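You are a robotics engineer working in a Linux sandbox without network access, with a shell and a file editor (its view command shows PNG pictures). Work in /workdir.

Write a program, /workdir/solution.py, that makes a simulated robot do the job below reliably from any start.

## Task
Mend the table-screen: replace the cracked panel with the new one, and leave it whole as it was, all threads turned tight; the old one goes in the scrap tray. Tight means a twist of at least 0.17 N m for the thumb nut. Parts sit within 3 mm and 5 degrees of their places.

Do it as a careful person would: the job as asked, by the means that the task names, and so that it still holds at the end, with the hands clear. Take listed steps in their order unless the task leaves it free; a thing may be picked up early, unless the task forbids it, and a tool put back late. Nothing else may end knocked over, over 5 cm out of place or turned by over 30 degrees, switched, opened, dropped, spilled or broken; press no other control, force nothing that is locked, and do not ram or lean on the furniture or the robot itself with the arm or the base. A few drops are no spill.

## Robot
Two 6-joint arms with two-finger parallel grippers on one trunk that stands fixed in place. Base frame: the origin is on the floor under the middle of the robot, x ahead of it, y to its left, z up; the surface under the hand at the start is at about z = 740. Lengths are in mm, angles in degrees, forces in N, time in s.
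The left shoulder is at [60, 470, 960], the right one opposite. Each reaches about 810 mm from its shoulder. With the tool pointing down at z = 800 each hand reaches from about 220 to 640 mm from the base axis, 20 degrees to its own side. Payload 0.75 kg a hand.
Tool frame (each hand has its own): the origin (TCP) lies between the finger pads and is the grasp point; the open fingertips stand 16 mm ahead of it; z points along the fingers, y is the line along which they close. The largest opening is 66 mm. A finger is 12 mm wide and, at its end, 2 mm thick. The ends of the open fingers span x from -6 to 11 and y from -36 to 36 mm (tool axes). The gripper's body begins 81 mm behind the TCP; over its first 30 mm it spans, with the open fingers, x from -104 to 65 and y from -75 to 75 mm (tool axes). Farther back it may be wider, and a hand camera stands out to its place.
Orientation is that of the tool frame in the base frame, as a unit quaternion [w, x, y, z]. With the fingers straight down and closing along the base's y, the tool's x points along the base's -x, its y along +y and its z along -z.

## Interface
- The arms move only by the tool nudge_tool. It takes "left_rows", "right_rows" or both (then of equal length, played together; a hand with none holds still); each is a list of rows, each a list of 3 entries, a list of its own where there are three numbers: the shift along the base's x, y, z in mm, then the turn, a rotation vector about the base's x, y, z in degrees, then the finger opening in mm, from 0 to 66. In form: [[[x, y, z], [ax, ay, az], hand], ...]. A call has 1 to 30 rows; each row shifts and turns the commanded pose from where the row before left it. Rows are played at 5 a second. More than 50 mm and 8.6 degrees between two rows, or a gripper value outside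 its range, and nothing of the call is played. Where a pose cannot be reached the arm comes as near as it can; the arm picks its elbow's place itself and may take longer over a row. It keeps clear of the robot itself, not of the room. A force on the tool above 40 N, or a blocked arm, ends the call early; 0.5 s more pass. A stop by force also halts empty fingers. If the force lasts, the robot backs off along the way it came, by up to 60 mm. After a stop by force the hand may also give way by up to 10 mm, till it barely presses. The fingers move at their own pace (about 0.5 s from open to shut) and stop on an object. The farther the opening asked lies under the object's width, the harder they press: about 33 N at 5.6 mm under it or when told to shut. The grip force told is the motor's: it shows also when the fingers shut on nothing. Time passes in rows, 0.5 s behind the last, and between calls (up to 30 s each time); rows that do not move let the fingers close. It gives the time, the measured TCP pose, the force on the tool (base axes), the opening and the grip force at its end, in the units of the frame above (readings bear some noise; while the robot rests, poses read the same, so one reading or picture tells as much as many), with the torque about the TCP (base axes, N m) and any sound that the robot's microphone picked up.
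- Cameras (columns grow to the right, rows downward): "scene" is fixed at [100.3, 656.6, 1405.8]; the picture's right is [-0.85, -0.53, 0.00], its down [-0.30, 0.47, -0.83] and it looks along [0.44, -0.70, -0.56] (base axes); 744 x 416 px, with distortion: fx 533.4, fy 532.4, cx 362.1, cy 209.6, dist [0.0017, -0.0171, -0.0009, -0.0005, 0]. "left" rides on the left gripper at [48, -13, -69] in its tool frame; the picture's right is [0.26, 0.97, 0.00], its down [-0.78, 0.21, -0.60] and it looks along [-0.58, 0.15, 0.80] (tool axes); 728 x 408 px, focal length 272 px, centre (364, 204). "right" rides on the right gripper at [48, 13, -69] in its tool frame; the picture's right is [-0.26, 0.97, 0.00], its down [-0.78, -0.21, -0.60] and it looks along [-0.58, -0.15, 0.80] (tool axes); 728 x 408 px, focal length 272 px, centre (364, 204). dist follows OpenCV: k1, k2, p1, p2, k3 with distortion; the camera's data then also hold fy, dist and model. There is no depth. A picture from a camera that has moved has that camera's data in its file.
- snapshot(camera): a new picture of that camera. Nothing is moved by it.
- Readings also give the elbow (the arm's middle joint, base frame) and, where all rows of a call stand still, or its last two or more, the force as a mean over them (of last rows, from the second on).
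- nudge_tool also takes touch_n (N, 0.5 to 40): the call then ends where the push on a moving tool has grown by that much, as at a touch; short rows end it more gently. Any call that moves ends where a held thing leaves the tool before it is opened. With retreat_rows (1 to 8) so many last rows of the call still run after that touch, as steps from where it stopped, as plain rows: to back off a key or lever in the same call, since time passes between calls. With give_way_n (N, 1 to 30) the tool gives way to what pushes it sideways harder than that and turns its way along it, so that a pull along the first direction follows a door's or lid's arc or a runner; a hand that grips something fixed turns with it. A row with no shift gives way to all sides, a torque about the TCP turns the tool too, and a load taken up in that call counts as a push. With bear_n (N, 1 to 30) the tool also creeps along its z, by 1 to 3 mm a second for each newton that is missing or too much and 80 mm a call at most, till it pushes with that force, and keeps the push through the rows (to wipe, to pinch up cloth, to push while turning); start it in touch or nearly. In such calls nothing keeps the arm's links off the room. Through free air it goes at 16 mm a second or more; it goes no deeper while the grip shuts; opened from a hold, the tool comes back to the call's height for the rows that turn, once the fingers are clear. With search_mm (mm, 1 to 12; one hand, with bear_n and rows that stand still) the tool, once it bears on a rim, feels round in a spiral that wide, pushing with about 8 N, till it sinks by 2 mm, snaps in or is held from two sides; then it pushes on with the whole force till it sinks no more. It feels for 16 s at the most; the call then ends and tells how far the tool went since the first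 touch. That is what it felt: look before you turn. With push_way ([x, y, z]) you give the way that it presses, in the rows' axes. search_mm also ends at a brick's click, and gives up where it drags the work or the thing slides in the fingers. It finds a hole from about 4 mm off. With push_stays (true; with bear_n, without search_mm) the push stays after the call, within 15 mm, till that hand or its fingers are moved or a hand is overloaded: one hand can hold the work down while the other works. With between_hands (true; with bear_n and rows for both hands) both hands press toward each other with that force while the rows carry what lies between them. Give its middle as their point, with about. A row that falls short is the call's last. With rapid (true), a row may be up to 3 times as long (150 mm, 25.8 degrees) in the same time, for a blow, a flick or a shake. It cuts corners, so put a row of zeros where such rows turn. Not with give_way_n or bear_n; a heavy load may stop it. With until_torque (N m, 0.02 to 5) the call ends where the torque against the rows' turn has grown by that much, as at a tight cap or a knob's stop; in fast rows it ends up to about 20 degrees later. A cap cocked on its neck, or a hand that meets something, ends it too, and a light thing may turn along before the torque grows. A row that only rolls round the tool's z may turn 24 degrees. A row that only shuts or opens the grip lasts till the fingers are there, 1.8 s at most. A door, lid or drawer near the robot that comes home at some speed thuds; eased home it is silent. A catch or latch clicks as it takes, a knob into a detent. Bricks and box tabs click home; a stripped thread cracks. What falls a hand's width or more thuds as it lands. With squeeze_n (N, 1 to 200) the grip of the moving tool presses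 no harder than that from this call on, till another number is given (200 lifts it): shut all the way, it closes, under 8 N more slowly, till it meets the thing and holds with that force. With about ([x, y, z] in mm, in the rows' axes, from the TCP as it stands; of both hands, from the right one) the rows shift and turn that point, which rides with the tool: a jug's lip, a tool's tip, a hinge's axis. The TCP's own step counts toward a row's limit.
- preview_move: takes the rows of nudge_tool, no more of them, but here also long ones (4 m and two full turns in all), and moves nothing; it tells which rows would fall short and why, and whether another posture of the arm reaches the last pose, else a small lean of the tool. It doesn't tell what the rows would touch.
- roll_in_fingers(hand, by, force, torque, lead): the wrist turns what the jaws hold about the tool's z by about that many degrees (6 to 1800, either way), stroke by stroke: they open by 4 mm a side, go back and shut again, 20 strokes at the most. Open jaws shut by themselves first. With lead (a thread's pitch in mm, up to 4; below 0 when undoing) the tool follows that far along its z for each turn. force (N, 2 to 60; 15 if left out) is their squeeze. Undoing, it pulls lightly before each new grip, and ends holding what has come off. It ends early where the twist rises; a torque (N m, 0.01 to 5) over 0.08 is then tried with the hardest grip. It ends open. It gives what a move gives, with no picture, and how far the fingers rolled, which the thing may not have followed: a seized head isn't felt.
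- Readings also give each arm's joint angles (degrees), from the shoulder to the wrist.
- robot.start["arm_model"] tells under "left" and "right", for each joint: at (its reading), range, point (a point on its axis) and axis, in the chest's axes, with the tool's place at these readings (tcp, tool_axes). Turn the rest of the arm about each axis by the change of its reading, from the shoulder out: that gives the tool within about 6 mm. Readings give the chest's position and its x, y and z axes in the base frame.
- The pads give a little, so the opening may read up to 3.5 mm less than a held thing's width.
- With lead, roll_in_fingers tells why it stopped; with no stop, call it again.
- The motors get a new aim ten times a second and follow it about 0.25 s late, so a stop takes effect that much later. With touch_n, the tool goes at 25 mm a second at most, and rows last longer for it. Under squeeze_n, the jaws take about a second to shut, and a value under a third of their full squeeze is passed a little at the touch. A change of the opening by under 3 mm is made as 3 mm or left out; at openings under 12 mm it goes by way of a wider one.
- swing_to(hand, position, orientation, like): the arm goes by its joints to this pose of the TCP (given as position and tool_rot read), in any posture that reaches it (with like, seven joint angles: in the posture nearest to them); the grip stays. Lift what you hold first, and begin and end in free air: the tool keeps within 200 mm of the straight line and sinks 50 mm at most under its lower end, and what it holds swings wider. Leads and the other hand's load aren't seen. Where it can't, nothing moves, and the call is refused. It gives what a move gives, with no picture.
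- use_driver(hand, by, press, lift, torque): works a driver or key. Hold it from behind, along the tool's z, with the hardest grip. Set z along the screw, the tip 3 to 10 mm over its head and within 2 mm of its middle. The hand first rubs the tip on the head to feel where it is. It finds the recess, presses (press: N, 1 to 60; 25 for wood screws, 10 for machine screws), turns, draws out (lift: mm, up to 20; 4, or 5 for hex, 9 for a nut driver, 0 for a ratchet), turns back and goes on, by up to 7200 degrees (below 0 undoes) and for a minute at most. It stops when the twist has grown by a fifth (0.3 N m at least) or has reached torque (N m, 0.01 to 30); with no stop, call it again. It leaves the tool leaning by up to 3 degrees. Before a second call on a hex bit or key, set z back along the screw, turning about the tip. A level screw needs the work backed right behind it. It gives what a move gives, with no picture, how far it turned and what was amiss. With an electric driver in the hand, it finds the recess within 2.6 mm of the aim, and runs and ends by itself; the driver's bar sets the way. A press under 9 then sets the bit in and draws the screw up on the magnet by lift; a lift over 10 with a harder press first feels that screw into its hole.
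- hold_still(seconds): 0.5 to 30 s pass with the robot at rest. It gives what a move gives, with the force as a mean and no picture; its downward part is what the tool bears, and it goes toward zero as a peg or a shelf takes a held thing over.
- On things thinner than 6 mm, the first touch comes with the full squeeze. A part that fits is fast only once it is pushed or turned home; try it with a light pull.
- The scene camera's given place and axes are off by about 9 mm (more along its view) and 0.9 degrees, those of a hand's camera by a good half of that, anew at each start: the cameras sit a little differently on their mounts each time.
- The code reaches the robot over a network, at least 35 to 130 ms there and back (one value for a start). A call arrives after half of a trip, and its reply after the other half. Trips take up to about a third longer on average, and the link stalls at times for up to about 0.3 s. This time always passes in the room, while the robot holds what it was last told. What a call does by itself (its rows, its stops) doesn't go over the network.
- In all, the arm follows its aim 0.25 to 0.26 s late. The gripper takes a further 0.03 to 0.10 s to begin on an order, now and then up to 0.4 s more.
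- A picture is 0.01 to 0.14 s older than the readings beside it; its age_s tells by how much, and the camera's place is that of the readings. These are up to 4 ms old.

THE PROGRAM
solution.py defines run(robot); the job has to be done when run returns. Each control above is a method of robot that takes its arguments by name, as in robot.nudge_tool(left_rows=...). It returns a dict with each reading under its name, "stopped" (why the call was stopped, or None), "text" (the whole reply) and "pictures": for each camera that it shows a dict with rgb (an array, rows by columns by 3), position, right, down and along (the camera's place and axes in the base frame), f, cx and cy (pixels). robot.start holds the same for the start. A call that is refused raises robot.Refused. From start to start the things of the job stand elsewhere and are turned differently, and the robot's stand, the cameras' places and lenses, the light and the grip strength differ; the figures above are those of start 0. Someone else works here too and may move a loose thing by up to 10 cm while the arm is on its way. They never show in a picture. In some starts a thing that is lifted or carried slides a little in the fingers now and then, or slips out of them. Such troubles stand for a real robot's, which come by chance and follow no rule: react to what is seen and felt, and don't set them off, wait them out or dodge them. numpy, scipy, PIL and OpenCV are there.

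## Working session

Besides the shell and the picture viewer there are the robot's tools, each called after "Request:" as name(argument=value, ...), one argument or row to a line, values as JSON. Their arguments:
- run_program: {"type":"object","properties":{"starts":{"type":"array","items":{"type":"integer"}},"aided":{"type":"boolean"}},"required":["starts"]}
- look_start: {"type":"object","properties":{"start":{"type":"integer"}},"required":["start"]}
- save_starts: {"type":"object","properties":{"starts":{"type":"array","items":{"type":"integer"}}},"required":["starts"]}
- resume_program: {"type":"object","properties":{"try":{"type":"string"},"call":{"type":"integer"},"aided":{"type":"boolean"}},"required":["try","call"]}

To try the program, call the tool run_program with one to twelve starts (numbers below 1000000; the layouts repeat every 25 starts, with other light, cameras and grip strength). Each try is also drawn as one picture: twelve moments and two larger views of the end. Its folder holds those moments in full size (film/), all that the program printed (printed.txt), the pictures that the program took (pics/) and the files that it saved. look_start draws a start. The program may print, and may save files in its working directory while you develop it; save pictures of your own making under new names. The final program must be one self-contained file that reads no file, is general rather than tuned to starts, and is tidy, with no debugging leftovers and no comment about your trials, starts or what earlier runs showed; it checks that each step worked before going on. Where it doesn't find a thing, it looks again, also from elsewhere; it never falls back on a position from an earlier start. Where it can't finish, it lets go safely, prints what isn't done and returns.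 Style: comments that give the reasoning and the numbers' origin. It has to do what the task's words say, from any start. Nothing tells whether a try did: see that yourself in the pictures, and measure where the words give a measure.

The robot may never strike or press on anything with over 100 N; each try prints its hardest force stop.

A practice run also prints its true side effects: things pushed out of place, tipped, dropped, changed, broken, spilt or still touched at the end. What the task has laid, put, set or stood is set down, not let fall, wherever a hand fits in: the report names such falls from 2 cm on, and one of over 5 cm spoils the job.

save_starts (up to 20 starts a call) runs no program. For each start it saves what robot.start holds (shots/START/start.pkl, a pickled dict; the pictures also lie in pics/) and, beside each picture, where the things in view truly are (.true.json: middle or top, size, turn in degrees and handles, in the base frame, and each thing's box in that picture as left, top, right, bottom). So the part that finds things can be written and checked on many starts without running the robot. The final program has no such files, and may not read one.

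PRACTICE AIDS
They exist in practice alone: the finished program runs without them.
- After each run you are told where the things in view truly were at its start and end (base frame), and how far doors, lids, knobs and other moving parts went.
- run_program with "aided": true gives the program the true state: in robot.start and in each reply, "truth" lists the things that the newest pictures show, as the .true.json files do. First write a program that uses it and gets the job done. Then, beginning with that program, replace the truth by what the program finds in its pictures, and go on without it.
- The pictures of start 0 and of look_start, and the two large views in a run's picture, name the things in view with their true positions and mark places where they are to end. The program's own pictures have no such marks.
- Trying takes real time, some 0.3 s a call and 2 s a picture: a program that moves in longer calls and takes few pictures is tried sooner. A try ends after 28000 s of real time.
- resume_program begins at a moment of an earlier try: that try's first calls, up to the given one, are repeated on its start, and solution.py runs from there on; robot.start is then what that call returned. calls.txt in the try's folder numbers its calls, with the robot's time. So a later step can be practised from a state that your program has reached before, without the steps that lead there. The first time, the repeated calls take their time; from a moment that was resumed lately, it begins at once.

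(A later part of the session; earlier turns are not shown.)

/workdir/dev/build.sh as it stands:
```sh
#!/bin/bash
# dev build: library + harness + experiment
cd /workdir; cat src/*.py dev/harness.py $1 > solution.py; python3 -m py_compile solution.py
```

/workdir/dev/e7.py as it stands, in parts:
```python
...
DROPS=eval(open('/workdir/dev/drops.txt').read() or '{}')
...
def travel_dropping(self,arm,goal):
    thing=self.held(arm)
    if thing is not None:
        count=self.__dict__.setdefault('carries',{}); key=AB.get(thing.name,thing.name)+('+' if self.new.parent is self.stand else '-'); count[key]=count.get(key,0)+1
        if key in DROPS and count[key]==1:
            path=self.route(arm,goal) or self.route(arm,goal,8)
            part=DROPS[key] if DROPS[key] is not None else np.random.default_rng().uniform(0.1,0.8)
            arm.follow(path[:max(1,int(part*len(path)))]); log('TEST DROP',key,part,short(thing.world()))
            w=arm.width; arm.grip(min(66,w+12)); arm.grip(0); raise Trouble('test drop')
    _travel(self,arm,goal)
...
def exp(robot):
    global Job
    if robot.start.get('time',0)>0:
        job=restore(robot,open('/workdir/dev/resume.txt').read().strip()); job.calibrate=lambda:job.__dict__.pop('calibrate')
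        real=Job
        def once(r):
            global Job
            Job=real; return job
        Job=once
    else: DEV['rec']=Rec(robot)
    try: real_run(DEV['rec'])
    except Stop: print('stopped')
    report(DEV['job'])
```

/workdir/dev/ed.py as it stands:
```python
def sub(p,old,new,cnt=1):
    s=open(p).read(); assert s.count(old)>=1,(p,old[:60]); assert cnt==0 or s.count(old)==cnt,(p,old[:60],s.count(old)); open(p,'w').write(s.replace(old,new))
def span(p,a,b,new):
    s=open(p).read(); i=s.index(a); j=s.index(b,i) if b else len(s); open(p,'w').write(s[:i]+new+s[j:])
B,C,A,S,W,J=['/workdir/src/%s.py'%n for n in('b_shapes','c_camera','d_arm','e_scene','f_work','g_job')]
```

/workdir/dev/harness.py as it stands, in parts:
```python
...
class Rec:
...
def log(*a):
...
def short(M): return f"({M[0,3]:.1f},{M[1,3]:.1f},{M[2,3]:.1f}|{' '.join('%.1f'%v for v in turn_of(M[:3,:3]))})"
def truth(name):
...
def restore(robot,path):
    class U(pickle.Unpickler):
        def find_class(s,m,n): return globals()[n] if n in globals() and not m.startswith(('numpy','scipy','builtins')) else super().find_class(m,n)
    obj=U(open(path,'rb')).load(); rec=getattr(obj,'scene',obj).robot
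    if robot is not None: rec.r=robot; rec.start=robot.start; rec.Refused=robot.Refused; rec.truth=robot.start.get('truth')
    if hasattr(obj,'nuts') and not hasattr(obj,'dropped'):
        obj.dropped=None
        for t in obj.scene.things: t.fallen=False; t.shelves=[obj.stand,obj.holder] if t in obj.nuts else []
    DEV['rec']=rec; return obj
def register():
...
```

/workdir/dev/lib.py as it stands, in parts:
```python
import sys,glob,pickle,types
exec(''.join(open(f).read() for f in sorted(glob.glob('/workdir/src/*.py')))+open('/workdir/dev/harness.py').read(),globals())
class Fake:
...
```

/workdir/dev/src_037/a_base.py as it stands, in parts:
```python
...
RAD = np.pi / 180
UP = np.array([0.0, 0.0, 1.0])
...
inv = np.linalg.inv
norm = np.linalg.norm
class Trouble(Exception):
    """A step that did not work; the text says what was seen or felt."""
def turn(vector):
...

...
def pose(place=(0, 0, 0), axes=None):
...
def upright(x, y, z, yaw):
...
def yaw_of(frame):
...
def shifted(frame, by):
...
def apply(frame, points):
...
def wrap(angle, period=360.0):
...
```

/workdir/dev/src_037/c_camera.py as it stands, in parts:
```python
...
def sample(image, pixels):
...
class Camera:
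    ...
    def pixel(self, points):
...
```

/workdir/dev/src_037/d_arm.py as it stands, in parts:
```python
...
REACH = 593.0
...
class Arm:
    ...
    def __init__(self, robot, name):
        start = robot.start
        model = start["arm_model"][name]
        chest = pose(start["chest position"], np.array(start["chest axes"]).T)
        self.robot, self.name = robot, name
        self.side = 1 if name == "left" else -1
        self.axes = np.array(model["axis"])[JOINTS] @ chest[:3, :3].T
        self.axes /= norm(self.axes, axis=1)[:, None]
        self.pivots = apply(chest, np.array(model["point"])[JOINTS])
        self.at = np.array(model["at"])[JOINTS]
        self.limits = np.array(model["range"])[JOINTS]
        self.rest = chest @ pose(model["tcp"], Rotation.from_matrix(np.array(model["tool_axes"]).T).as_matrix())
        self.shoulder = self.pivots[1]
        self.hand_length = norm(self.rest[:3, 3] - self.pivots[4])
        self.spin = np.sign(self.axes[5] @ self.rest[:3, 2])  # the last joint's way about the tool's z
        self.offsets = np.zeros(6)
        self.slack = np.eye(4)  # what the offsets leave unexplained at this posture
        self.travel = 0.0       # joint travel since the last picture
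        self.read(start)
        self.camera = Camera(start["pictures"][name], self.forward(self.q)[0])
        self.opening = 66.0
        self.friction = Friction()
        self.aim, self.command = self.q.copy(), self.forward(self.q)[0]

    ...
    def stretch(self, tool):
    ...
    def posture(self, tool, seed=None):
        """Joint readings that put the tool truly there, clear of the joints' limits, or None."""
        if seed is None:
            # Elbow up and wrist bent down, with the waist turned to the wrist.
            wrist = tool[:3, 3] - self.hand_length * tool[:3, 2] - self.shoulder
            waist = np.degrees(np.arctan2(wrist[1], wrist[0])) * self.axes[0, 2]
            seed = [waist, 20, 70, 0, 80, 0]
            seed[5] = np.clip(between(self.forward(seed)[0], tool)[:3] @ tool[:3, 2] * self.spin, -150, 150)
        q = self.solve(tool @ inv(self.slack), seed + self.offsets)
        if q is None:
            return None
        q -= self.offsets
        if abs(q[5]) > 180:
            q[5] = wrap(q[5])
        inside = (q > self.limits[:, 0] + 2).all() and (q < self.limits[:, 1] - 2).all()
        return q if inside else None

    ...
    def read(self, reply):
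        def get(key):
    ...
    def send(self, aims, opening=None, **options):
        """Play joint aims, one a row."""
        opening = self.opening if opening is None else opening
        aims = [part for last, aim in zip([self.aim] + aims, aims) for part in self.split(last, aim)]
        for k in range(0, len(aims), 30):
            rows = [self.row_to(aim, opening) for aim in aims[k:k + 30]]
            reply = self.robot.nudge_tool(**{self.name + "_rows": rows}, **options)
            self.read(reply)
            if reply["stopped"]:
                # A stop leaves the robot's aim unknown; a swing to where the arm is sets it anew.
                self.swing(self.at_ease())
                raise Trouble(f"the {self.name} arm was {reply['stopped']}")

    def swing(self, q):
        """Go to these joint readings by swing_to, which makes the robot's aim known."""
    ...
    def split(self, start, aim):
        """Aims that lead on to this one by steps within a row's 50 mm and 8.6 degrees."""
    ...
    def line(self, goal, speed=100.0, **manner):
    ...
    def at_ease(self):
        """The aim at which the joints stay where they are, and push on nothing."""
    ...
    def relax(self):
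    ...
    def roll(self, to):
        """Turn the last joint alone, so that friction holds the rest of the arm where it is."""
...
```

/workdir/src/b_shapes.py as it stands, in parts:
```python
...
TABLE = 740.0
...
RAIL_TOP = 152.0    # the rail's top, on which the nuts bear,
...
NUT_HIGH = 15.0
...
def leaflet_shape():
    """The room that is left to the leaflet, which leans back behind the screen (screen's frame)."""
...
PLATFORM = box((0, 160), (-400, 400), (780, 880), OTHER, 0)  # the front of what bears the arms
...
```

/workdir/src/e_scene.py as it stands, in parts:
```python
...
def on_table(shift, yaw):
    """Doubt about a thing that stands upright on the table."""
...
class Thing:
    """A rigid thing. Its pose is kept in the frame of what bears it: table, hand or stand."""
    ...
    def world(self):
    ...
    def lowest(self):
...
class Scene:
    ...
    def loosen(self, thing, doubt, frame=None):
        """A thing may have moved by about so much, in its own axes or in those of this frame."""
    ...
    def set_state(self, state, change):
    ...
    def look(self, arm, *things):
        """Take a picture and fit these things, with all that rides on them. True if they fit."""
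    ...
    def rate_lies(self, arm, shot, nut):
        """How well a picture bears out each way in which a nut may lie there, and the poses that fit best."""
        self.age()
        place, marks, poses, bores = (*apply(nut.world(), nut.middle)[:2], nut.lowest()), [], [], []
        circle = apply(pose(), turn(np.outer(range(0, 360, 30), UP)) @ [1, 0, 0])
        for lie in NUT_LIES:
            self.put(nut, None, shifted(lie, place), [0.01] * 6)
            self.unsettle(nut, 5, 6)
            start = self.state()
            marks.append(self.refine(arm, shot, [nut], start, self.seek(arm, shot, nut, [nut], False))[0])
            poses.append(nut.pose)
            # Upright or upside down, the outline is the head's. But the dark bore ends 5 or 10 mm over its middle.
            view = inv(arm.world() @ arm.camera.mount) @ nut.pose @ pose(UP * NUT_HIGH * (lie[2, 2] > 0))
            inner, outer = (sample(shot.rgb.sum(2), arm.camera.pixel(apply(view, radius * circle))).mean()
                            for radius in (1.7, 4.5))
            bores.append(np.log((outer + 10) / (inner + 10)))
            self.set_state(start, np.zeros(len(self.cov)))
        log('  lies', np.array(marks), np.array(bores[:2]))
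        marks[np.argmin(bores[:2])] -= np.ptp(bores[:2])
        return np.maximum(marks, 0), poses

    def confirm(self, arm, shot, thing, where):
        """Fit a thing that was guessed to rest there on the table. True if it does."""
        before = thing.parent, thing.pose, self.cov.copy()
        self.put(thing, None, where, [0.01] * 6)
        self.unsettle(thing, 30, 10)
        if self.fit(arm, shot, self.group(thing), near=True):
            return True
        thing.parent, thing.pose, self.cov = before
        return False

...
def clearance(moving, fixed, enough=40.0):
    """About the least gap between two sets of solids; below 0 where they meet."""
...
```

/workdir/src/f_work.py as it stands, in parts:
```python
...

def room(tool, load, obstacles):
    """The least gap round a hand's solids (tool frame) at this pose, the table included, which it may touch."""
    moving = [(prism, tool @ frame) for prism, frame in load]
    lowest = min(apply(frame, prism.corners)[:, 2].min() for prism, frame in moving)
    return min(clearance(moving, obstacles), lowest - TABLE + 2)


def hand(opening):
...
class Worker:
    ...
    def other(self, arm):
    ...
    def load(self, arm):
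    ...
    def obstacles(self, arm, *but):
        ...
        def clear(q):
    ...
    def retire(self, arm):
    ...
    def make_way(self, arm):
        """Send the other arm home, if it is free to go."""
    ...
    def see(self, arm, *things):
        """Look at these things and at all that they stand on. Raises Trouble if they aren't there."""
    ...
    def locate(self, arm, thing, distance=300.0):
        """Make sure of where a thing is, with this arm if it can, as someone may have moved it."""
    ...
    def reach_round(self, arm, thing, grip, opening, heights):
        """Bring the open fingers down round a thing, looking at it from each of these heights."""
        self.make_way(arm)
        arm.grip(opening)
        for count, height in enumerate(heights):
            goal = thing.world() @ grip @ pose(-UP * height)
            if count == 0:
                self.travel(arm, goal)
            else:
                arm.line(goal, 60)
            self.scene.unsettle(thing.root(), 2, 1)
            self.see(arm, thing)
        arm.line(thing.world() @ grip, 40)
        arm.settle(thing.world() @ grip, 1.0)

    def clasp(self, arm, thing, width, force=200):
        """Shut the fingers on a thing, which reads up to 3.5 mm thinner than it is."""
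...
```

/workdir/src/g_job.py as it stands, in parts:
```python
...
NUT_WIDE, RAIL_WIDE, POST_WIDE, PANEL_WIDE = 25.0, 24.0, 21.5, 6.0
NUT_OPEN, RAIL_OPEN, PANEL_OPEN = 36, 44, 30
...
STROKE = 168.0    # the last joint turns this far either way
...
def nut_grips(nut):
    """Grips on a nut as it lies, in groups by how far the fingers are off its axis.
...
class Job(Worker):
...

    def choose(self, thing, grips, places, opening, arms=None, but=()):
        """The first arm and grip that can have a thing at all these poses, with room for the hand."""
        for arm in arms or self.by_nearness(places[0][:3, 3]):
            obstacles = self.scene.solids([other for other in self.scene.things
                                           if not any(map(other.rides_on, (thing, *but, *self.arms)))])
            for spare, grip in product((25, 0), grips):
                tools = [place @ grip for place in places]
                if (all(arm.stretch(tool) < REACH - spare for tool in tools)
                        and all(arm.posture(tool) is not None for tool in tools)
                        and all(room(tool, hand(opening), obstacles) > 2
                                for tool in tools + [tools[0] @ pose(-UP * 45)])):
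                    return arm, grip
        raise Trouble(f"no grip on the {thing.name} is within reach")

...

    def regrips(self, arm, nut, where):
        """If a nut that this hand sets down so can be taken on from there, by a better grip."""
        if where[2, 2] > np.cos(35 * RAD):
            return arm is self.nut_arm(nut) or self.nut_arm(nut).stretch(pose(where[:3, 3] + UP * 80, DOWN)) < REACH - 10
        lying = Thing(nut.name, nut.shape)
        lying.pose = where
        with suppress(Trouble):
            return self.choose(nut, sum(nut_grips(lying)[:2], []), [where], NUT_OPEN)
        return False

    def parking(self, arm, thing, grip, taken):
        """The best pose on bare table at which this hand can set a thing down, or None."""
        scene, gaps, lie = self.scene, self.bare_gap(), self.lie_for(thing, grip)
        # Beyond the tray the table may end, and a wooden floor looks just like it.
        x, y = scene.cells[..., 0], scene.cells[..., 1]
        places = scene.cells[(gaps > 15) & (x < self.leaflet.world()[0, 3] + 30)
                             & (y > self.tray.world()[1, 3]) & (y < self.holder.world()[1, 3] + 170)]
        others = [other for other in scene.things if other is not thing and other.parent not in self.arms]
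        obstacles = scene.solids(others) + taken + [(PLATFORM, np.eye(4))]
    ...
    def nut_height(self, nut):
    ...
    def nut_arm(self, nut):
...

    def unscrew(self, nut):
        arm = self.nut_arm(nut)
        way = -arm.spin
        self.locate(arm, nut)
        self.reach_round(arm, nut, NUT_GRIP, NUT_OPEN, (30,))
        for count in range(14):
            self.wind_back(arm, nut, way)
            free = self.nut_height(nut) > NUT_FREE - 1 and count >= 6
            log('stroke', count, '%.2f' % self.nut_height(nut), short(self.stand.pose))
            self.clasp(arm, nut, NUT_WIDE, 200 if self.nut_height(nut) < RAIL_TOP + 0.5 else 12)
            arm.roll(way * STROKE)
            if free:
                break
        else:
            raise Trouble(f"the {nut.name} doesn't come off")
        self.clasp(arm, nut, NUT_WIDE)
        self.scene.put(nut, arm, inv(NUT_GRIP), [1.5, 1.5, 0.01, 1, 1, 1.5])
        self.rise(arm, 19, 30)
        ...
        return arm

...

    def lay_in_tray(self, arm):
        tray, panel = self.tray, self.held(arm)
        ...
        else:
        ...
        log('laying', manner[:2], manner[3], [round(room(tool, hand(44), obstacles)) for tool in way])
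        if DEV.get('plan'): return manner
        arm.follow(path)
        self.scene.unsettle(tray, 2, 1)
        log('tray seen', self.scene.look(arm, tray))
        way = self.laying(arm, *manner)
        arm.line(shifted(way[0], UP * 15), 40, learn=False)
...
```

```bash
cd /workdir; python3 - <<'EOF'
import pickle
C,_=pickle.load(open('runs/042_start22/calls.pkl','rb'))
for n,name,k,r,t in C:
    if 123<=n<=125: print(n,name,r['left_position'],r['left_joint angles'],str(t)[:500])
C,_=pickle.load(open('runs/042_start19/calls.pkl','rb'))
for n,name,k,r,t in C:
    if 150<=n<=158 or 68<=n<=74: print(n,name,[ (len(v),v[-1][2]) for a,v in k.items() if 'rows' in a],r.get('left_position'),r.get('left_wrist_force'),r.get('left_torque'),r.get('left_grip_width'),r.get('left_joint angles',[0])[-1],str(t)[:80])
EOF
grep -h "stroke [01] 15[12]" runs/03[3-7]*/log.txt runs/042*/log.txt | awk '{print $4,$5,$6,$8}' | paste - - | head -50
```

```text
123 nudge_tool [252.4, 128.6, 867.3] [59.6, 16.1, 0.0, 107.3, 2.3, 56.4, 43.4] []
124 nudge_tool [237.0, 144.8, 804.8] [77.6, 23.2, 0.0, 118.8, -44.0, 48.0, 109.2] []
125 swing_to [237.1, 144.9, 804.8] [77.6, 23.2, 0.0, 118.8, -44.1, 48.1, 109.4] []
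68 snapshot [] None None None None 0 ['taken']
69 nudge_tool [(1, 0.0)] [386.8, 181.5, 912.3] [-1.3, 0.7, -1.1] [-0.03, -0.03, -0.02] 22.7 -168.0 []
70 nudge_tool [(15, 0.0)] [386.8, 181.5, 913.2] [-2.3, 1.7, 0.5] [0.02, 0.0, -0.01] 22.7 167.3 []
71 nudge_tool [(1, 36.0)] [386.8, 181.5, 913.2] [-0.8, 0.3, 1.4] [0.01, 0.05, 0.04] 35.6 167.8 []
72 nudge_tool [(15, 36.0)] [387.0, 181.6, 913.0] [0.8, -1.1, 1.5] [0.15, 0.18, 0.04] 35.6 -167.5 []
73 snapshot [] None None None None 0 ['taken']
74 nudge_tool [(3, 36.0)] [387.4, 181.6, 913.9] [0.5, -0.4, -0.6] [-0.04, 0.01, 0.02] 35.6 -167.5 []
150 nudge_tool [(10, 36.0)] [376.6, 4.0, 913.2] [4.9, -7.7, -0.2] [0.2, 0.13, 0.05] 35.6 -167.8 []
151 snapshot [] None None None None 0 ['taken']
152 nudge_tool [(3, 36.0)] [379.3, 6.2, 913.9] [9.7, -14.4, 1.6] [0.25, 0.09, -0.03] 35.6 -168.3 []
153 nudge_tool [(3, 36.0)] [376.9, 2.1, 918.5] [6.0, -8.6, 0.2] [0.07, -0.09, -0.03] 35.6 -168.1 []
154 nudge_tool [(7, 36.0)] [378.2, 6.2, 910.9] [-1.4, 3.2, -4.5] [-0.15, -0.19, 0.01] 35.6 -168.2 []
155 nudge_tool [(1, 0.0)] [378.7, 5.2, 912.5] [7.6, -11.9, 1.3] [0.27, 0.19, 0.02] 23.8 -168.2 []
156 nudge_tool [(15, 0.0)] [379.7, 4.0, 913.9] [3.4, -2.5, -2.9] [-0.19, -0.15, -0.05] 23.8 167.1 ['heard: thud, thud']
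157 nudge_tool [(1, 36.0)] [379.7, 4.1, 914.1] [3.8, -5.8, -0.8] [-0.14, 0.02, -0.02] 35.6 167.8 []
158 nudge_tool [(15, 36.0)] [376.8, 3.5, 912.1] [-0.4, 1.9, -3.6] [-0.15, -0.15, 0.0] 35.6 -167.9 []
0 151.94 (372.9,102.7,740.3|-0.0 -0.9)	1 152.88 (373.2,102.2,740.4|-0.0 -0.8)
0 151.81 (374.1,102.8,740.4|-0.0 -1.5)	1 152.54 (374.6,102.4,740.4|-0.0 -1.2)
0 152.01 (323.3,142.7,740.3|0.0 0.0)	1 152.80 (324.4,143.0,740.4|0.0 1.1)
0 151.98 (326.4,143.0,740.5|0.1 0.5)	1 152.73 (326.5,142.6,740.4|0.1 0.4)
0 152.54 (444.0,-9.4,740.1|0.1 -0.0)	0 152.44 (444.7,-6.2,740.3|0.0 -0.2)
0 152.13 (406.1,52.6,740.0|-0.1 -0.7)	0 152.43 (406.8,53.5,739.8|-0.0 -0.1)
0 152.34 (432.8,-35.7,739.9|0.0 -0.4)	0 152.40 (434.4,-33.3,739.7|0.1 -0.8)
0 152.39 (432.4,24.8,740.0|0.0 -0.9)	0 152.92 (434.3,24.6,740.2|-0.1 -1.3)
0 151.93 (372.0,92.5,740.2|0.0 -2.3)	1 152.81 (372.4,92.2,740.4|0.0 -2.2)
0 151.90 (372.2,93.0,740.3|0.1 -1.9)	1 152.63 (372.1,92.5,740.3|0.0 -2.2)
0 152.32 (422.2,-36.7,740.5|0.0 -1.3)	1 152.95 (422.4,-36.5,740.7|0.1 -1.1)
0 152.28 (423.6,-35.4,740.5|-0.2 -0.4)	0 152.48 (446.4,-7.5,740.3|0.1 0.2)
0 152.38 (447.3,-6.5,739.8|0.1 1.5)	0 152.09 (398.3,58.5,740.3|-0.0 -1.2)
1 152.87 (398.7,58.4,740.4|0.0 -1.2)	0 152.61 (399.3,60.0,740.6|-0.3 -1.5)
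0 152.53 (435.0,-33.5,740.0|0.0 -0.9)	0 152.30 (434.9,-30.7,739.8|0.1 -0.9)
0 152.60 (443.7,-5.1,740.3|0.0 0.4)	0 152.64 (443.5,-3.7,740.0|-0.1 0.9)
0 152.03 (324.0,145.3,740.3|0.0 -1.1)	1 152.85 (324.7,145.1,740.4|0.0 -1.3)
0 152.06 (380.8,103.6,740.4|0.1 -1.9)	1 152.88 (381.0,103.5,740.5|0.1 -2.0)
0 152.02 (380.9,102.4,740.2|0.1 -3.5)	1 152.40 (380.0,103.5,740.3|0.1 -3.5)
0 152.42 (430.6,-29.9,740.1|0.1 -1.1)	0 152.39 (430.4,-27.1,740.7|-0.1 0.0)
0 152.31 (391.7,98.8,740.0|-0.1 -3.0)	0 152.12 (392.7,98.9,739.9|-0.2 -3.0)
1 152.81 (389.8,98.8,740.0|-0.2 -2.6)	0 152.25 (427.4,35.5,740.6|0.0 -0.1)
0 152.40 (427.6,35.4,740.3|-0.2 -0.1)	0 152.08 (318.0,145.9,740.3|0.0 -0.2)
1 152.83 (318.7,146.6,740.5|0.0 0.1)	0 152.02 (320.3,146.1,740.6|0.1 -0.1)
1 152.82 (320.2,146.0,740.6|0.1 -0.2)	0 152.27 (436.0,-36.2,740.0|-0.0 -0.9)
0 152.23 (435.7,-32.8,739.6|-0.1 0.2)	0 152.42 (413.9,49.6,740.2|0.1 -1.6)
0 152.38 (414.3,51.7,740.1|-0.1 -1.2)	0 152.44 (441.6,-11.4,740.3|0.1 -0.3)
0 152.03 (410.9,48.1,740.1|0.0 -1.3)	1 152.88 (410.9,49.0,740.2|0.0 -0.6)
0 152.37 (409.8,49.9,739.8|-0.1 -1.0)	0 152.51 (430.5,-30.9,740.0|0.0 -0.9)
0 152.15 (431.4,-31.6,740.3|-0.1 -0.4)	1 152.92 (432.1,-31.9,740.4|-0.1 -0.9)
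0 152.16 (386.3,106.9,740.1|-0.1 -2.2)	1 152.95 (385.9,107.0,740.2|-0.1 -2.1)
0 151.59 (387.0,108.9,740.1|-0.2 -1.9)	1 152.35 (387.1,109.0,740.2|-0.2 -1.9)
0 152.16 (383.0,104.3,740.1|-0.0 -0.8)	1 152.93 (383.2,104.1,740.2|-0.0 -0.8)
0 151.91 (383.6,105.3,740.2|0.1 -0.8)	0 152.42 (439.3,-1.4,740.3|0.1 1.3)
0 152.84 (438.0,2.1,740.0|0.1 2.6)	0 151.85 (385.1,104.3,740.1|-0.1 -2.1)
1 152.73 (385.0,104.2,740.2|-0.1 -2.3)	0 152.47 (385.7,103.8,740.1|-0.1 -2.5)
0 152.36 (429.1,35.9,740.1|0.1 -0.0)	
```

```bash
cd /workdir; cat > /tmp/ed1.py <<'EOF'
exec(open('/workdir/dev/ed.py').read())
span(S,'''            # Upright or upside down, the outline''','''    def confirm(''','''            # Upright or upside down, the outline is just the head's; but the dark bore is elsewhere.
            view = inv(arm.world() @ arm.camera.mount) @ nut.pose
            facing = -view[:3, 2] @ view[:3, 3] / norm(view[:3, 3])
            view = view @ pose(UP * NUT_HIGH * (facing > 0))
            inner, outer = (sample(shot.rgb.sum(2), arm.camera.pixel(apply(view, radius * circle))).mean() + 10
                            for radius in (1.7, 4.5))
            marks[-1] += 0.25 * np.clip(np.log(outer / inner), 0, 1.5) * (abs(facing) > 0.4)
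            self.set_state(start, np.zeros(len(self.cov)))
        log('  lies', np.array(marks))
        return np.maximum(marks, 0), poses

''')
sub(S,"place, marks, poses, bores = (*apply(nut.world(), nut.middle)[:2], nut.lowest()), [], [], []","place, marks, poses = (*apply(nut.world(), nut.middle)[:2], nut.lowest()), [], []")
sub(S,"circle = apply(pose(), turn(np.outer(range(0, 360, 30), UP)) @ [1, 0, 0])","circle = turn(np.outer(range(0, 360, 30), UP))[:, 0]")
sub(A,'''        self.travel = 0.0       # joint travel since the last picture
''','''        self.travel = 0.0       # joint travel since the last picture
        self.missed = []        # postures of which it fell short, as it keeps clear of the robot itself
''')
sub(A,"        return q if inside else None","        return q if inside and sum(np.abs(q - missed).max() < 8 for missed in self.missed) < 2 else None")
sub(A,'''            self.swing(self.at_ease())
            raise Trouble(f"the {self.name} arm fell short")''','''            self.missed.append(path[-1])
            self.swing(self.at_ease())
            raise Trouble(f"the {self.name} arm fell short")''')
sub(J,'''                                           if not any(map(other.rides_on, (thing, *but, *self.arms)))])
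''','''                                           if not any(map(other.rides_on, (thing, *but, *self.arms)))])
            obstacles.append((PLATFORM, np.eye(4)))
''')
span(J,'''    def regrips(''','''    def parking(''','''    def regrips(self, arm, nut, where):
        """If a nut that this hand sets down so can be taken on from there: by the best grips, or the next."""
        if arm is self.nut_arm(nut) and not nut.fallen:
            return True
        lying, rights_itself = Thing(nut.name, nut.shape), where[2, 2] > np.cos(35 * RAD)
        lying.pose = upright(*where[:2, 3], TABLE, 0) if rights_itself else where
        grips = sum(nut_grips(lying)[:1 if rights_itself else 2], [])
        with suppress(Trouble):
            return self.choose(nut, grips, [lying.pose], 66, [self.nut_arm(nut)] if rights_itself else self.arms, spare=20)
        return False

''')
sub(J,"def choose(self, thing, grips, places, opening, arms=None, but=()):","def choose(self, thing, grips, places, opening, arms=None, but=(), spare=0):")
sub(J,'''            for spare, grip in product((25, 0), grips):
''','''            for short_of, grip in product((25, spare), grips):
''')
sub(J,"arm.stretch(tool) < REACH - spare for tool in tools","arm.stretch(tool) < REACH - short_of for tool in tools")
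sub(J,'''                        and all(room(tool, hand(opening), obstacles) > 2
''','''                        and all(room(tool, hand(opening), obstacles) > 2
''')
sub(J,'''            self.clasp(arm, nut, NUT_WIDE, 200 if self.nut_height(nut) < RAIL_TOP + 0.5 else 12)
            arm.roll(way * STROKE)
            if free:''','''            if count == 0:
                self.break_loose(arm, nut)
            else:
                self.clasp(arm, nut, NUT_WIDE, 12)
                arm.roll(way * STROKE)
            if free:''')
sub(J,'''    def unscrew(self, nut):''','''    def break_loose(self, arm, nut):
        """The first stroke. It takes about as much twist as spins the light screen on the table.

        So the hand bears down on the nut, and a look after 16 degrees tells which of them turns.
        """
        self.clasp(arm, nut, NUT_WIDE)
        start, grip, yaw = arm.aim[5], arm.world(), yaw_of(self.stand.world())
        for press in (4, 7, 10):
            arm.line(shifted(grip, -UP * press), 20, learn=False, ease=False)
            arm.roll(start - arm.spin * 16)
            self.scene.loosen(self.stand, on_table(1, 5), nut.world())
            self.see(arm, nut)
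            log('loosen', press, short(self.stand.world()), arm.twist, DEV['rec'].last.get(arm.name + '_wrist_force'))
            if abs(wrap(yaw_of(self.stand.world()) - yaw)) < 4:
                arm.roll(-arm.spin * STROKE)
                arm.relax()
                return
        raise Trouble(f"the screen turns along with the {nut.name}")

    def unscrew(self, nut):''')
sub('/workdir/dev/harness.py','''    DEV['rec']=rec; return obj''','''    for a in getattr(obj,'arms',[]): a.__dict__.setdefault('missed',[])
    if hasattr(obj,'leaflet'): obj.leaflet.shape=leaflet_shape()
    DEV['rec']=rec; return obj''')
sub('/workdir/dev/harness.py',"not hasattr(obj,'dropped'):\n        obj.dropped=None","not hasattr(obj.stand,'fallen'):")
EOF
python3 /tmp/ed1.py; grep -n "spare" src/g_job.py; echo "park" > dev/stop.txt; : > dev/drops.txt; dev/build.sh dev/e7.py; echo /workdir/runs/042_start19/ck_139.pkl > dev/resume.txt
```

```text
158:    def choose(self, thing, grips, places, opening, arms=None, but=(), spare=0):
164:            for short_of, grip in product((25, spare), grips):
255:            return self.choose(nut, grips, [lying.pose], 66, [self.nut_arm(nut)] if rights_itself else self.arms, spare=20)
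```

```bash
cd /workdir; cat > /tmp/ed1.py <<'EOF'
exec(open('/workdir/dev/ed.py').read())
sub(W,"def room(tool, load, obstacles):","def room(tool, load, obstacles, spare=0):")
sub(W,"min(clearance(moving, obstacles), lowest","min(clearance(moving, obstacles) - spare, lowest")
sub(J,'''room(tool, hand(opening), obstacles) > 2
''','''room(tool, hand(opening), obstacles, spare) > 2
''')
sub(J,"self.choose(nut, grips, [lying.pose], 66, [self.nut_arm(nut)] if rights_itself else self.arms, spare=20)","self.choose(nut, grips, [lying.pose], NUT_OPEN, arms, spare=8)")
sub(J,'''        with suppress(Trouble):
            return self.choose(nut, grips, [lying''','''        arms = [self.nut_arm(nut)] if rights_itself else self.arms
        with suppress(Trouble):
            return self.choose(nut, grips, [lying''')
EOF
python3 /tmp/ed1.py; dev/build.sh dev/e7.py
```

```text
(no output)
```

Request:
resume_program(
  try="runs/042_start19",
  call=139,
  aided=true,
)

```text
start 19: the program ran to its end; ended at 532 s after 71 calls; force stops 0; side effects: screen stand was pushed out of place; screen nut1 is still touched; picture: runs/043_start19/film.png
truly, at the start (base frame, mm): new panel middle [384.0, 290.0, 807.0], turned -20.0 degrees; crest rail middle [440.0, 95.0, 894.0], turned -90.0 degrees; thumb nut middle [440.0, 183.0, 899.0], turned -90.0 degrees; thumb nut middle [440.0, 7.0, 899.0], turned -90.0 degrees; cracked panel middle [440.0, 95.0, 819.0], turned -90.0 degrees; scrap tray top [440.0, -129.0, 744.0], turned -89.0 degrees; scrap tray middle [440.0, -129.0, 755.0], turned -89.0 degrees; table screen stand middle [440.0, 95.0, 822.0], turned -90.0 degrees; slotted holder middle [384.0, 290.0, 755.0], turned -20.0 degrees; table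 screen leaflet middle [638.0, 199.0, 873.0], turned -91.0 degrees
truly, at the end (base frame, mm): new panel middle [384.0, 290.0, 807.0], turned -20.0 degrees; crest rail middle [374.0, 97.0, 894.0], turned -92.0 degrees; thumb nut middle [275.0, 127.0, 747.0], turned -45.0 degrees; thumb nut middle [370.0, 8.0, 920.0], turned 65.0 degrees; cracked panel middle [374.0, 97.0, 819.0], turned -92.0 degrees; scrap tray top [440.0, -129.0, 744.0], turned -89.0 degrees; table screen stand middle [374.0, 97.0, 822.0], turned -92.0 degrees; scrap tray middle [440.0, -129.0, 755.0], turned -89.0 degrees; slotted holder middle [384.0, 290.0, 755.0], turned -20.0 degrees; table screen leaflet middle [638.0, 199.0, 873.0], turned -91.0 degrees
stopped
```

```bash
cd /workdir; d=$(ls -d runs/* | tail -1); grep -v CHECKP $d/log.txt | cut -c1-200 | head -24
```

```text
[139 388s] STEP unscrew right thumb nut
[141 398s]   fit l 0.99 screen:1.00/57 rail:1.00/49 old:0.97/25 s0.6 screen(383.2,105.3,740.3|0.0 -0.0 -0.6)
[144 405s]   fit l 0.93 screen:0.97/53 rail:0.93/72 nutR:0.86/36 old:0.97/29 s1.1 screen(383.2,105.6,740.2|0.1 0.0 -0.6)
[151 419s]   fit l 0.96 screen:0.87/17 rail:1.00/10 nutR:0.97/38 old:1.00/21 s0.7 screen(383.6,105.2,740.2|0.0 0.0 -0.6)
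[154 425s] stroke 0 151.76 (383.6,105.2,740.2|0.0 0.0 -0.6)
[158 428s]   fit l 0.98 screen:0.97/49 rail:1.00/27 nutR:1.00/22 old:0.97/35 s0.9 screen(383.7,104.6,740.3|-0.0 0.0 -0.6)
[158 428s] loosen 4 (383.7,104.6,740.3|-0.0 0.0 -0.6) 0.04299660880589742 None
[163 438s]   fit l 0.96 screen:0.87/17 rail:0.91/11 nutR:1.00/38 old:1.00/25 s1.6 screen(384.2,102.3,740.4|-0.0 0.0 -0.8)
[166 444s] stroke 1 152.61 (384.2,102.3,740.4|-0.0 0.0 -0.8)
[171 454s]   fit l 0.96 screen:0.92/20 rail:1.00/11 nutR:0.95/38 old:1.00/21 s1.4 screen(382.7,101.3,740.4|-0.0 0.1 -0.8)
[174 460s] stroke 2 153.64 (382.7,101.3,740.4|-0.0 0.1 -0.8)
[179 470s]   fit l 0.97 screen:0.87/18 rail:1.00/10 nutR:1.00/38 old:1.00/20 s1.4 screen(380.7,100.4,740.3|-0.0 0.1 -0.4)
[182 475s] stroke 3 154.46 (380.7,100.4,740.3|-0.0 0.1 -0.4)
[187 486s]   fit l 0.96 screen:0.93/20 rail:1.00/11 nutR:0.94/35 old:1.00/21 s1.4 screen(378.8,99.8,740.4|-0.1 0.1 -0.3)
[190 491s] stroke 4 155.35 (378.8,99.8,740.4|-0.1 0.1 -0.3)
[195 502s]   fit l 0.93 screen:0.85/19 rail:0.89/9 nutR:0.94/36 old:1.00/21 s1.0 screen(378.0,99.4,740.3|-0.1 0.1 -0.8)
[197 506s] stroke 5 156.19 (378.0,99.4,740.3|-0.1 0.1 -0.8)
[202 517s]   fit l 0.97 screen:0.94/19 rail:1.00/9 nutR:0.97/34 old:1.00/21 s1.3 screen(376.5,99.2,740.4|-0.1 0.1 -0.7)
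[205 522s] stroke 6 157.24 (376.5,99.2,740.4|-0.1 0.1 -0.7)
[210 531s]   fit l 0.98 nutR:1.00/18 screen:0.94/13 rail:1.00/13 old:1.00/8 s2.7 nutR(0.1,0.2,20.0|0.0 -179.9 0.1) screen(375.5,99.6,740.2|-0.0 0.1 -0.9)
[210 531s] EST screen(375.5,99.6,740.2|-0.0 0.1 -0.9) nutL(274.7,128.5,740.0|0.0 -0.0 89.6) new(380.2,294.4,748.0|0.0 -0.0 71.8) tray(446.8,-122.8,740.0|-0.0 0.0 2.0)
```

```bash
cd /workdir; uptime; ps aux --sort=-%cpu | head -5 | cut -c1-150; df -h /workdir | tail -1; for d in runs/042_start19 runs/042_start20 runs/042_start21 runs/042_start22 runs/043_start19 runs/041_start16 runs/037_start8; do echo $d $(ls -l --time-style=+%H:%M:%S $d/pics | awk 'NR>1{print $6}' | sort | sed -n '1p;$p') "|" $(ls -l --time-style=+%H:%M:%S $d/L*.jpg | awk '{print $6}' | sort | sed -n '1p;$p') $(stat -c %y $d/film.png | cut -c12-19); done
```

```text
 19:14:00 up 11:23,  0 users,  load average: 0.22, 0.12, 0.16
USER       PID %CPU %MEM    VSZ   RSS TTY      STAT START   TIME COMMAND
agent     9046 50.0  0.1   7112  4228 ?        R    19:14   0:00 ps aux --sort=-%cpu
root         1  0.5  0.3  69284 14880 ?        S<Ll 07:50   3:40 /process_api --firecracker-init --addr 0.0.0.0:2024 --max-ws-buffer-size 32768 --bloc
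root      9005  0.3  0.0      0     0 ?        I    19:08   0:01 [kdamond.0]
/dev/vda        252G  7.7G   74G  10% /
runs/042_start19 00:00:00 00:00:00 | 17:49:12 18:29:35 00:00:00
runs/042_start20 00:00:00 00:00:00 | 17:48:51 18:52:32 00:00:00
runs/042_start21 00:00:00 00:00:00 | 17:49:01 18:28:18 00:00:00
runs/042_start22 00:00:00 00:00:00 | 17:48:50 18:09:59 00:00:00
runs/043_start19 00:00:00 00:00:00 | 19:08:35 19:12:55 00:00:00
runs/041_start16 00:00:00 00:00:00 | 17:40:38 17:44:20 00:00:00
runs/037_start8 00:00:00 00:00:00 | 16:30:32 17:05:45 00:00:00
```

```bash
cd /workdir; grep -h -B1 "tray seen" runs/03[4-7]*/log.txt runs/042*/log.txt | grep -v "^--" | grep fit | cut -c1-90; grep -h "lies 0" runs/03[7]*/log.txt runs/042*/log.txt | grep -v "\[0"
```

```text
[210 538s]   fit r 0.96 tray:0.96/17 s0.9 tray(423.2,-147.4,739.9|-0.0 0.0 0.5)
[216 507s]   fit r 0.86 tray:0.86/22 s0.5 tray(396.9,-294.7,740.0|-0.0 -0.0 -1.7)
[196 475s]   fit r 0.95 tray:0.95/22 s1.0 tray(375.2,-229.9,739.9|0.0 0.1 -2.3)
[218 514s]   fit r 1.00 tray:1.00/10 s0.4 tray(392.7,-141.1,739.7|0.0 0.0 -4.4)
[214 496s]   fit r 0.93 tray:0.93/13 s0.6 tray(376.2,-299.7,739.8|0.0 0.0 179.9)
[202 455s]   fit r 0.67 tray:0.67/26 s1.0 tray(392.9,-234.3,739.8|-0.1 0.0 -6.0)
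[209 514s]   fit r 0.96 tray:0.96/31 s1.3 tray(420.1,-134.6,739.6|-0.1 -0.0 0.1)
[254 618s]   fit r 0.64 tray:0.64/17 s1.4 tray(366.0,-269.4,739.8|0.0 0.1 -2.7)
[219 519s]   fit r 0.97 tray:0.97/17 s2.3 tray(386.4,-133.6,740.0|-0.0 0.2 3.9)
[216 490s]   fit r 0.88 tray:0.88/25 s0.9 tray(373.6,-176.6,739.8|-0.0 0.0 2.7)
[208 543s]   fit r 1.00 tray:1.00/8 s0.4 tray(395.4,-86.9,739.8|-0.0 -0.0 -6.8)
[217 519s]   fit r 0.95 tray:0.95/28 s1.1 tray(413.2,-281.6,739.7|0.0 0.0 8.2)
[220 534s]   fit r 1.00 tray:1.00/12 s0.6 tray(403.4,-150.6,739.7|0.0 0.0 1.5)
[223 557s]   fit r 0.97 tray:0.97/11 s1.1 tray(446.8,-150.1,739.6|-0.0 -0.1 -1.2)
[216 520s]   fit r 0.89 tray:0.89/11 s1.3 tray(366.6,-268.6,739.9|-0.0 0.1 -2.5)
[220 555s]   fit r 1.00 tray:1.00/11 s0.3 tray(422.7,-140.1,740.0|-0.0 -0.0 -3.7)
[238 606s]   fit r 1.00 tray:1.00/8 s1.4 tray(440.7,-227.2,739.6|-0.0 -0.0 3.5)
[250 662s]   fit r 1.00 tray:1.00/9 s0.6 tray(487.6,-117.1,739.8|0.0 0.0 178.5)
[220 574s] lies 0.5419123
[228 545s] lies 0.60471547
[231 559s] lies 0.5473176
[233 579s] lies 0.64015806
[228 545s] lies 0.6087781
[231 580s] lies 0.58208704
[250 638s] lies 0.6297901
[262 692s] lies 0.55801815
```

```bash
cd /workdir; cat > /tmp/ed1.py <<'EOF'
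exec(open('/workdir/dev/ed.py').read())
sub(J,"def lay_in_tray(self, arm):","def lay_in_tray(self, arm, sure=False):")
sub(J,'''        log('tray seen', self.scene.look(arm, tray))
''','''        if not self.scene.look(arm, tray) and not sure:
            # Either the tray has been moved, or the panel hides too much of it.
            self.retire(arm)
            self.locate(self.other(arm), tray)
            self.make_way(arm)
            return self.lay_in_tray(arm, True)
''')
sub(J,'''        if DEV.get('plan'): return manner
''','')
sub(J,", arm.twist, DEV['rec'].last.get(arm.name + '_wrist_force'))",", arm.twist)")
sub('/workdir/dev/e7.py',"np.random.default_rng().uniform(0.1,0.8)","np.random.default_rng().uniform(*((0.1,0.5) if '+' in key else (0.3,0.9)))")
sub('/workdir/dev/e7.py',"    else: DEV['rec']=Rec(robot)\n","""    else:
        DEV['rec']=Rec(robot)
        if 'by_new' in DROPS:
            c=truth('new panel'); key=DROPS['by_new'].get(tuple(int(v) for v in c[0][0][:2])) if c else None
            DROPS.clear(); DROPS.update({k:None for k in (key or '').split()}); log('DROPS',DROPS)
""")
EOF
python3 /tmp/ed1.py; python3 - <<'EOF'
import json,glob
plan={19:'rail+',20:'nutL-',21:'',22:'nutL-',23:'nutR+',24:'rail-',1:'nutR-',2:'nutL+',3:'',4:'rail+',6:'',16:''}
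out={}
for n,k in plan.items():
    t=json.load(open(glob.glob(f'/workdir/shots/{n}/pics/*scene.true.json')[0])); t=t if isinstance(t,list) else t['things']
    c=[x['centre'] for x in t if x['name']=='new panel'][0]; out[tuple(int(v) for v in c[:2])]=k
print(out,len(out)); open('/workdir/dev/drops.txt','w').write(repr({'by_new':out}))
EOF
: > dev/stop.txt; dev/build.sh dev/e7.py
```

```text
{(384, 290): 'rail+', (429, 172): 'nutL-', (448, 322): '', (372, 261): 'nutL-', (340, 124): 'nutR+', (412, 183): 'rail-', (454, 308): 'nutR-', (340, 305): 'nutL+', (341, 151): '', (405, 278): 'rail+', (429, 141): '', (374, 177): ''} 12
```

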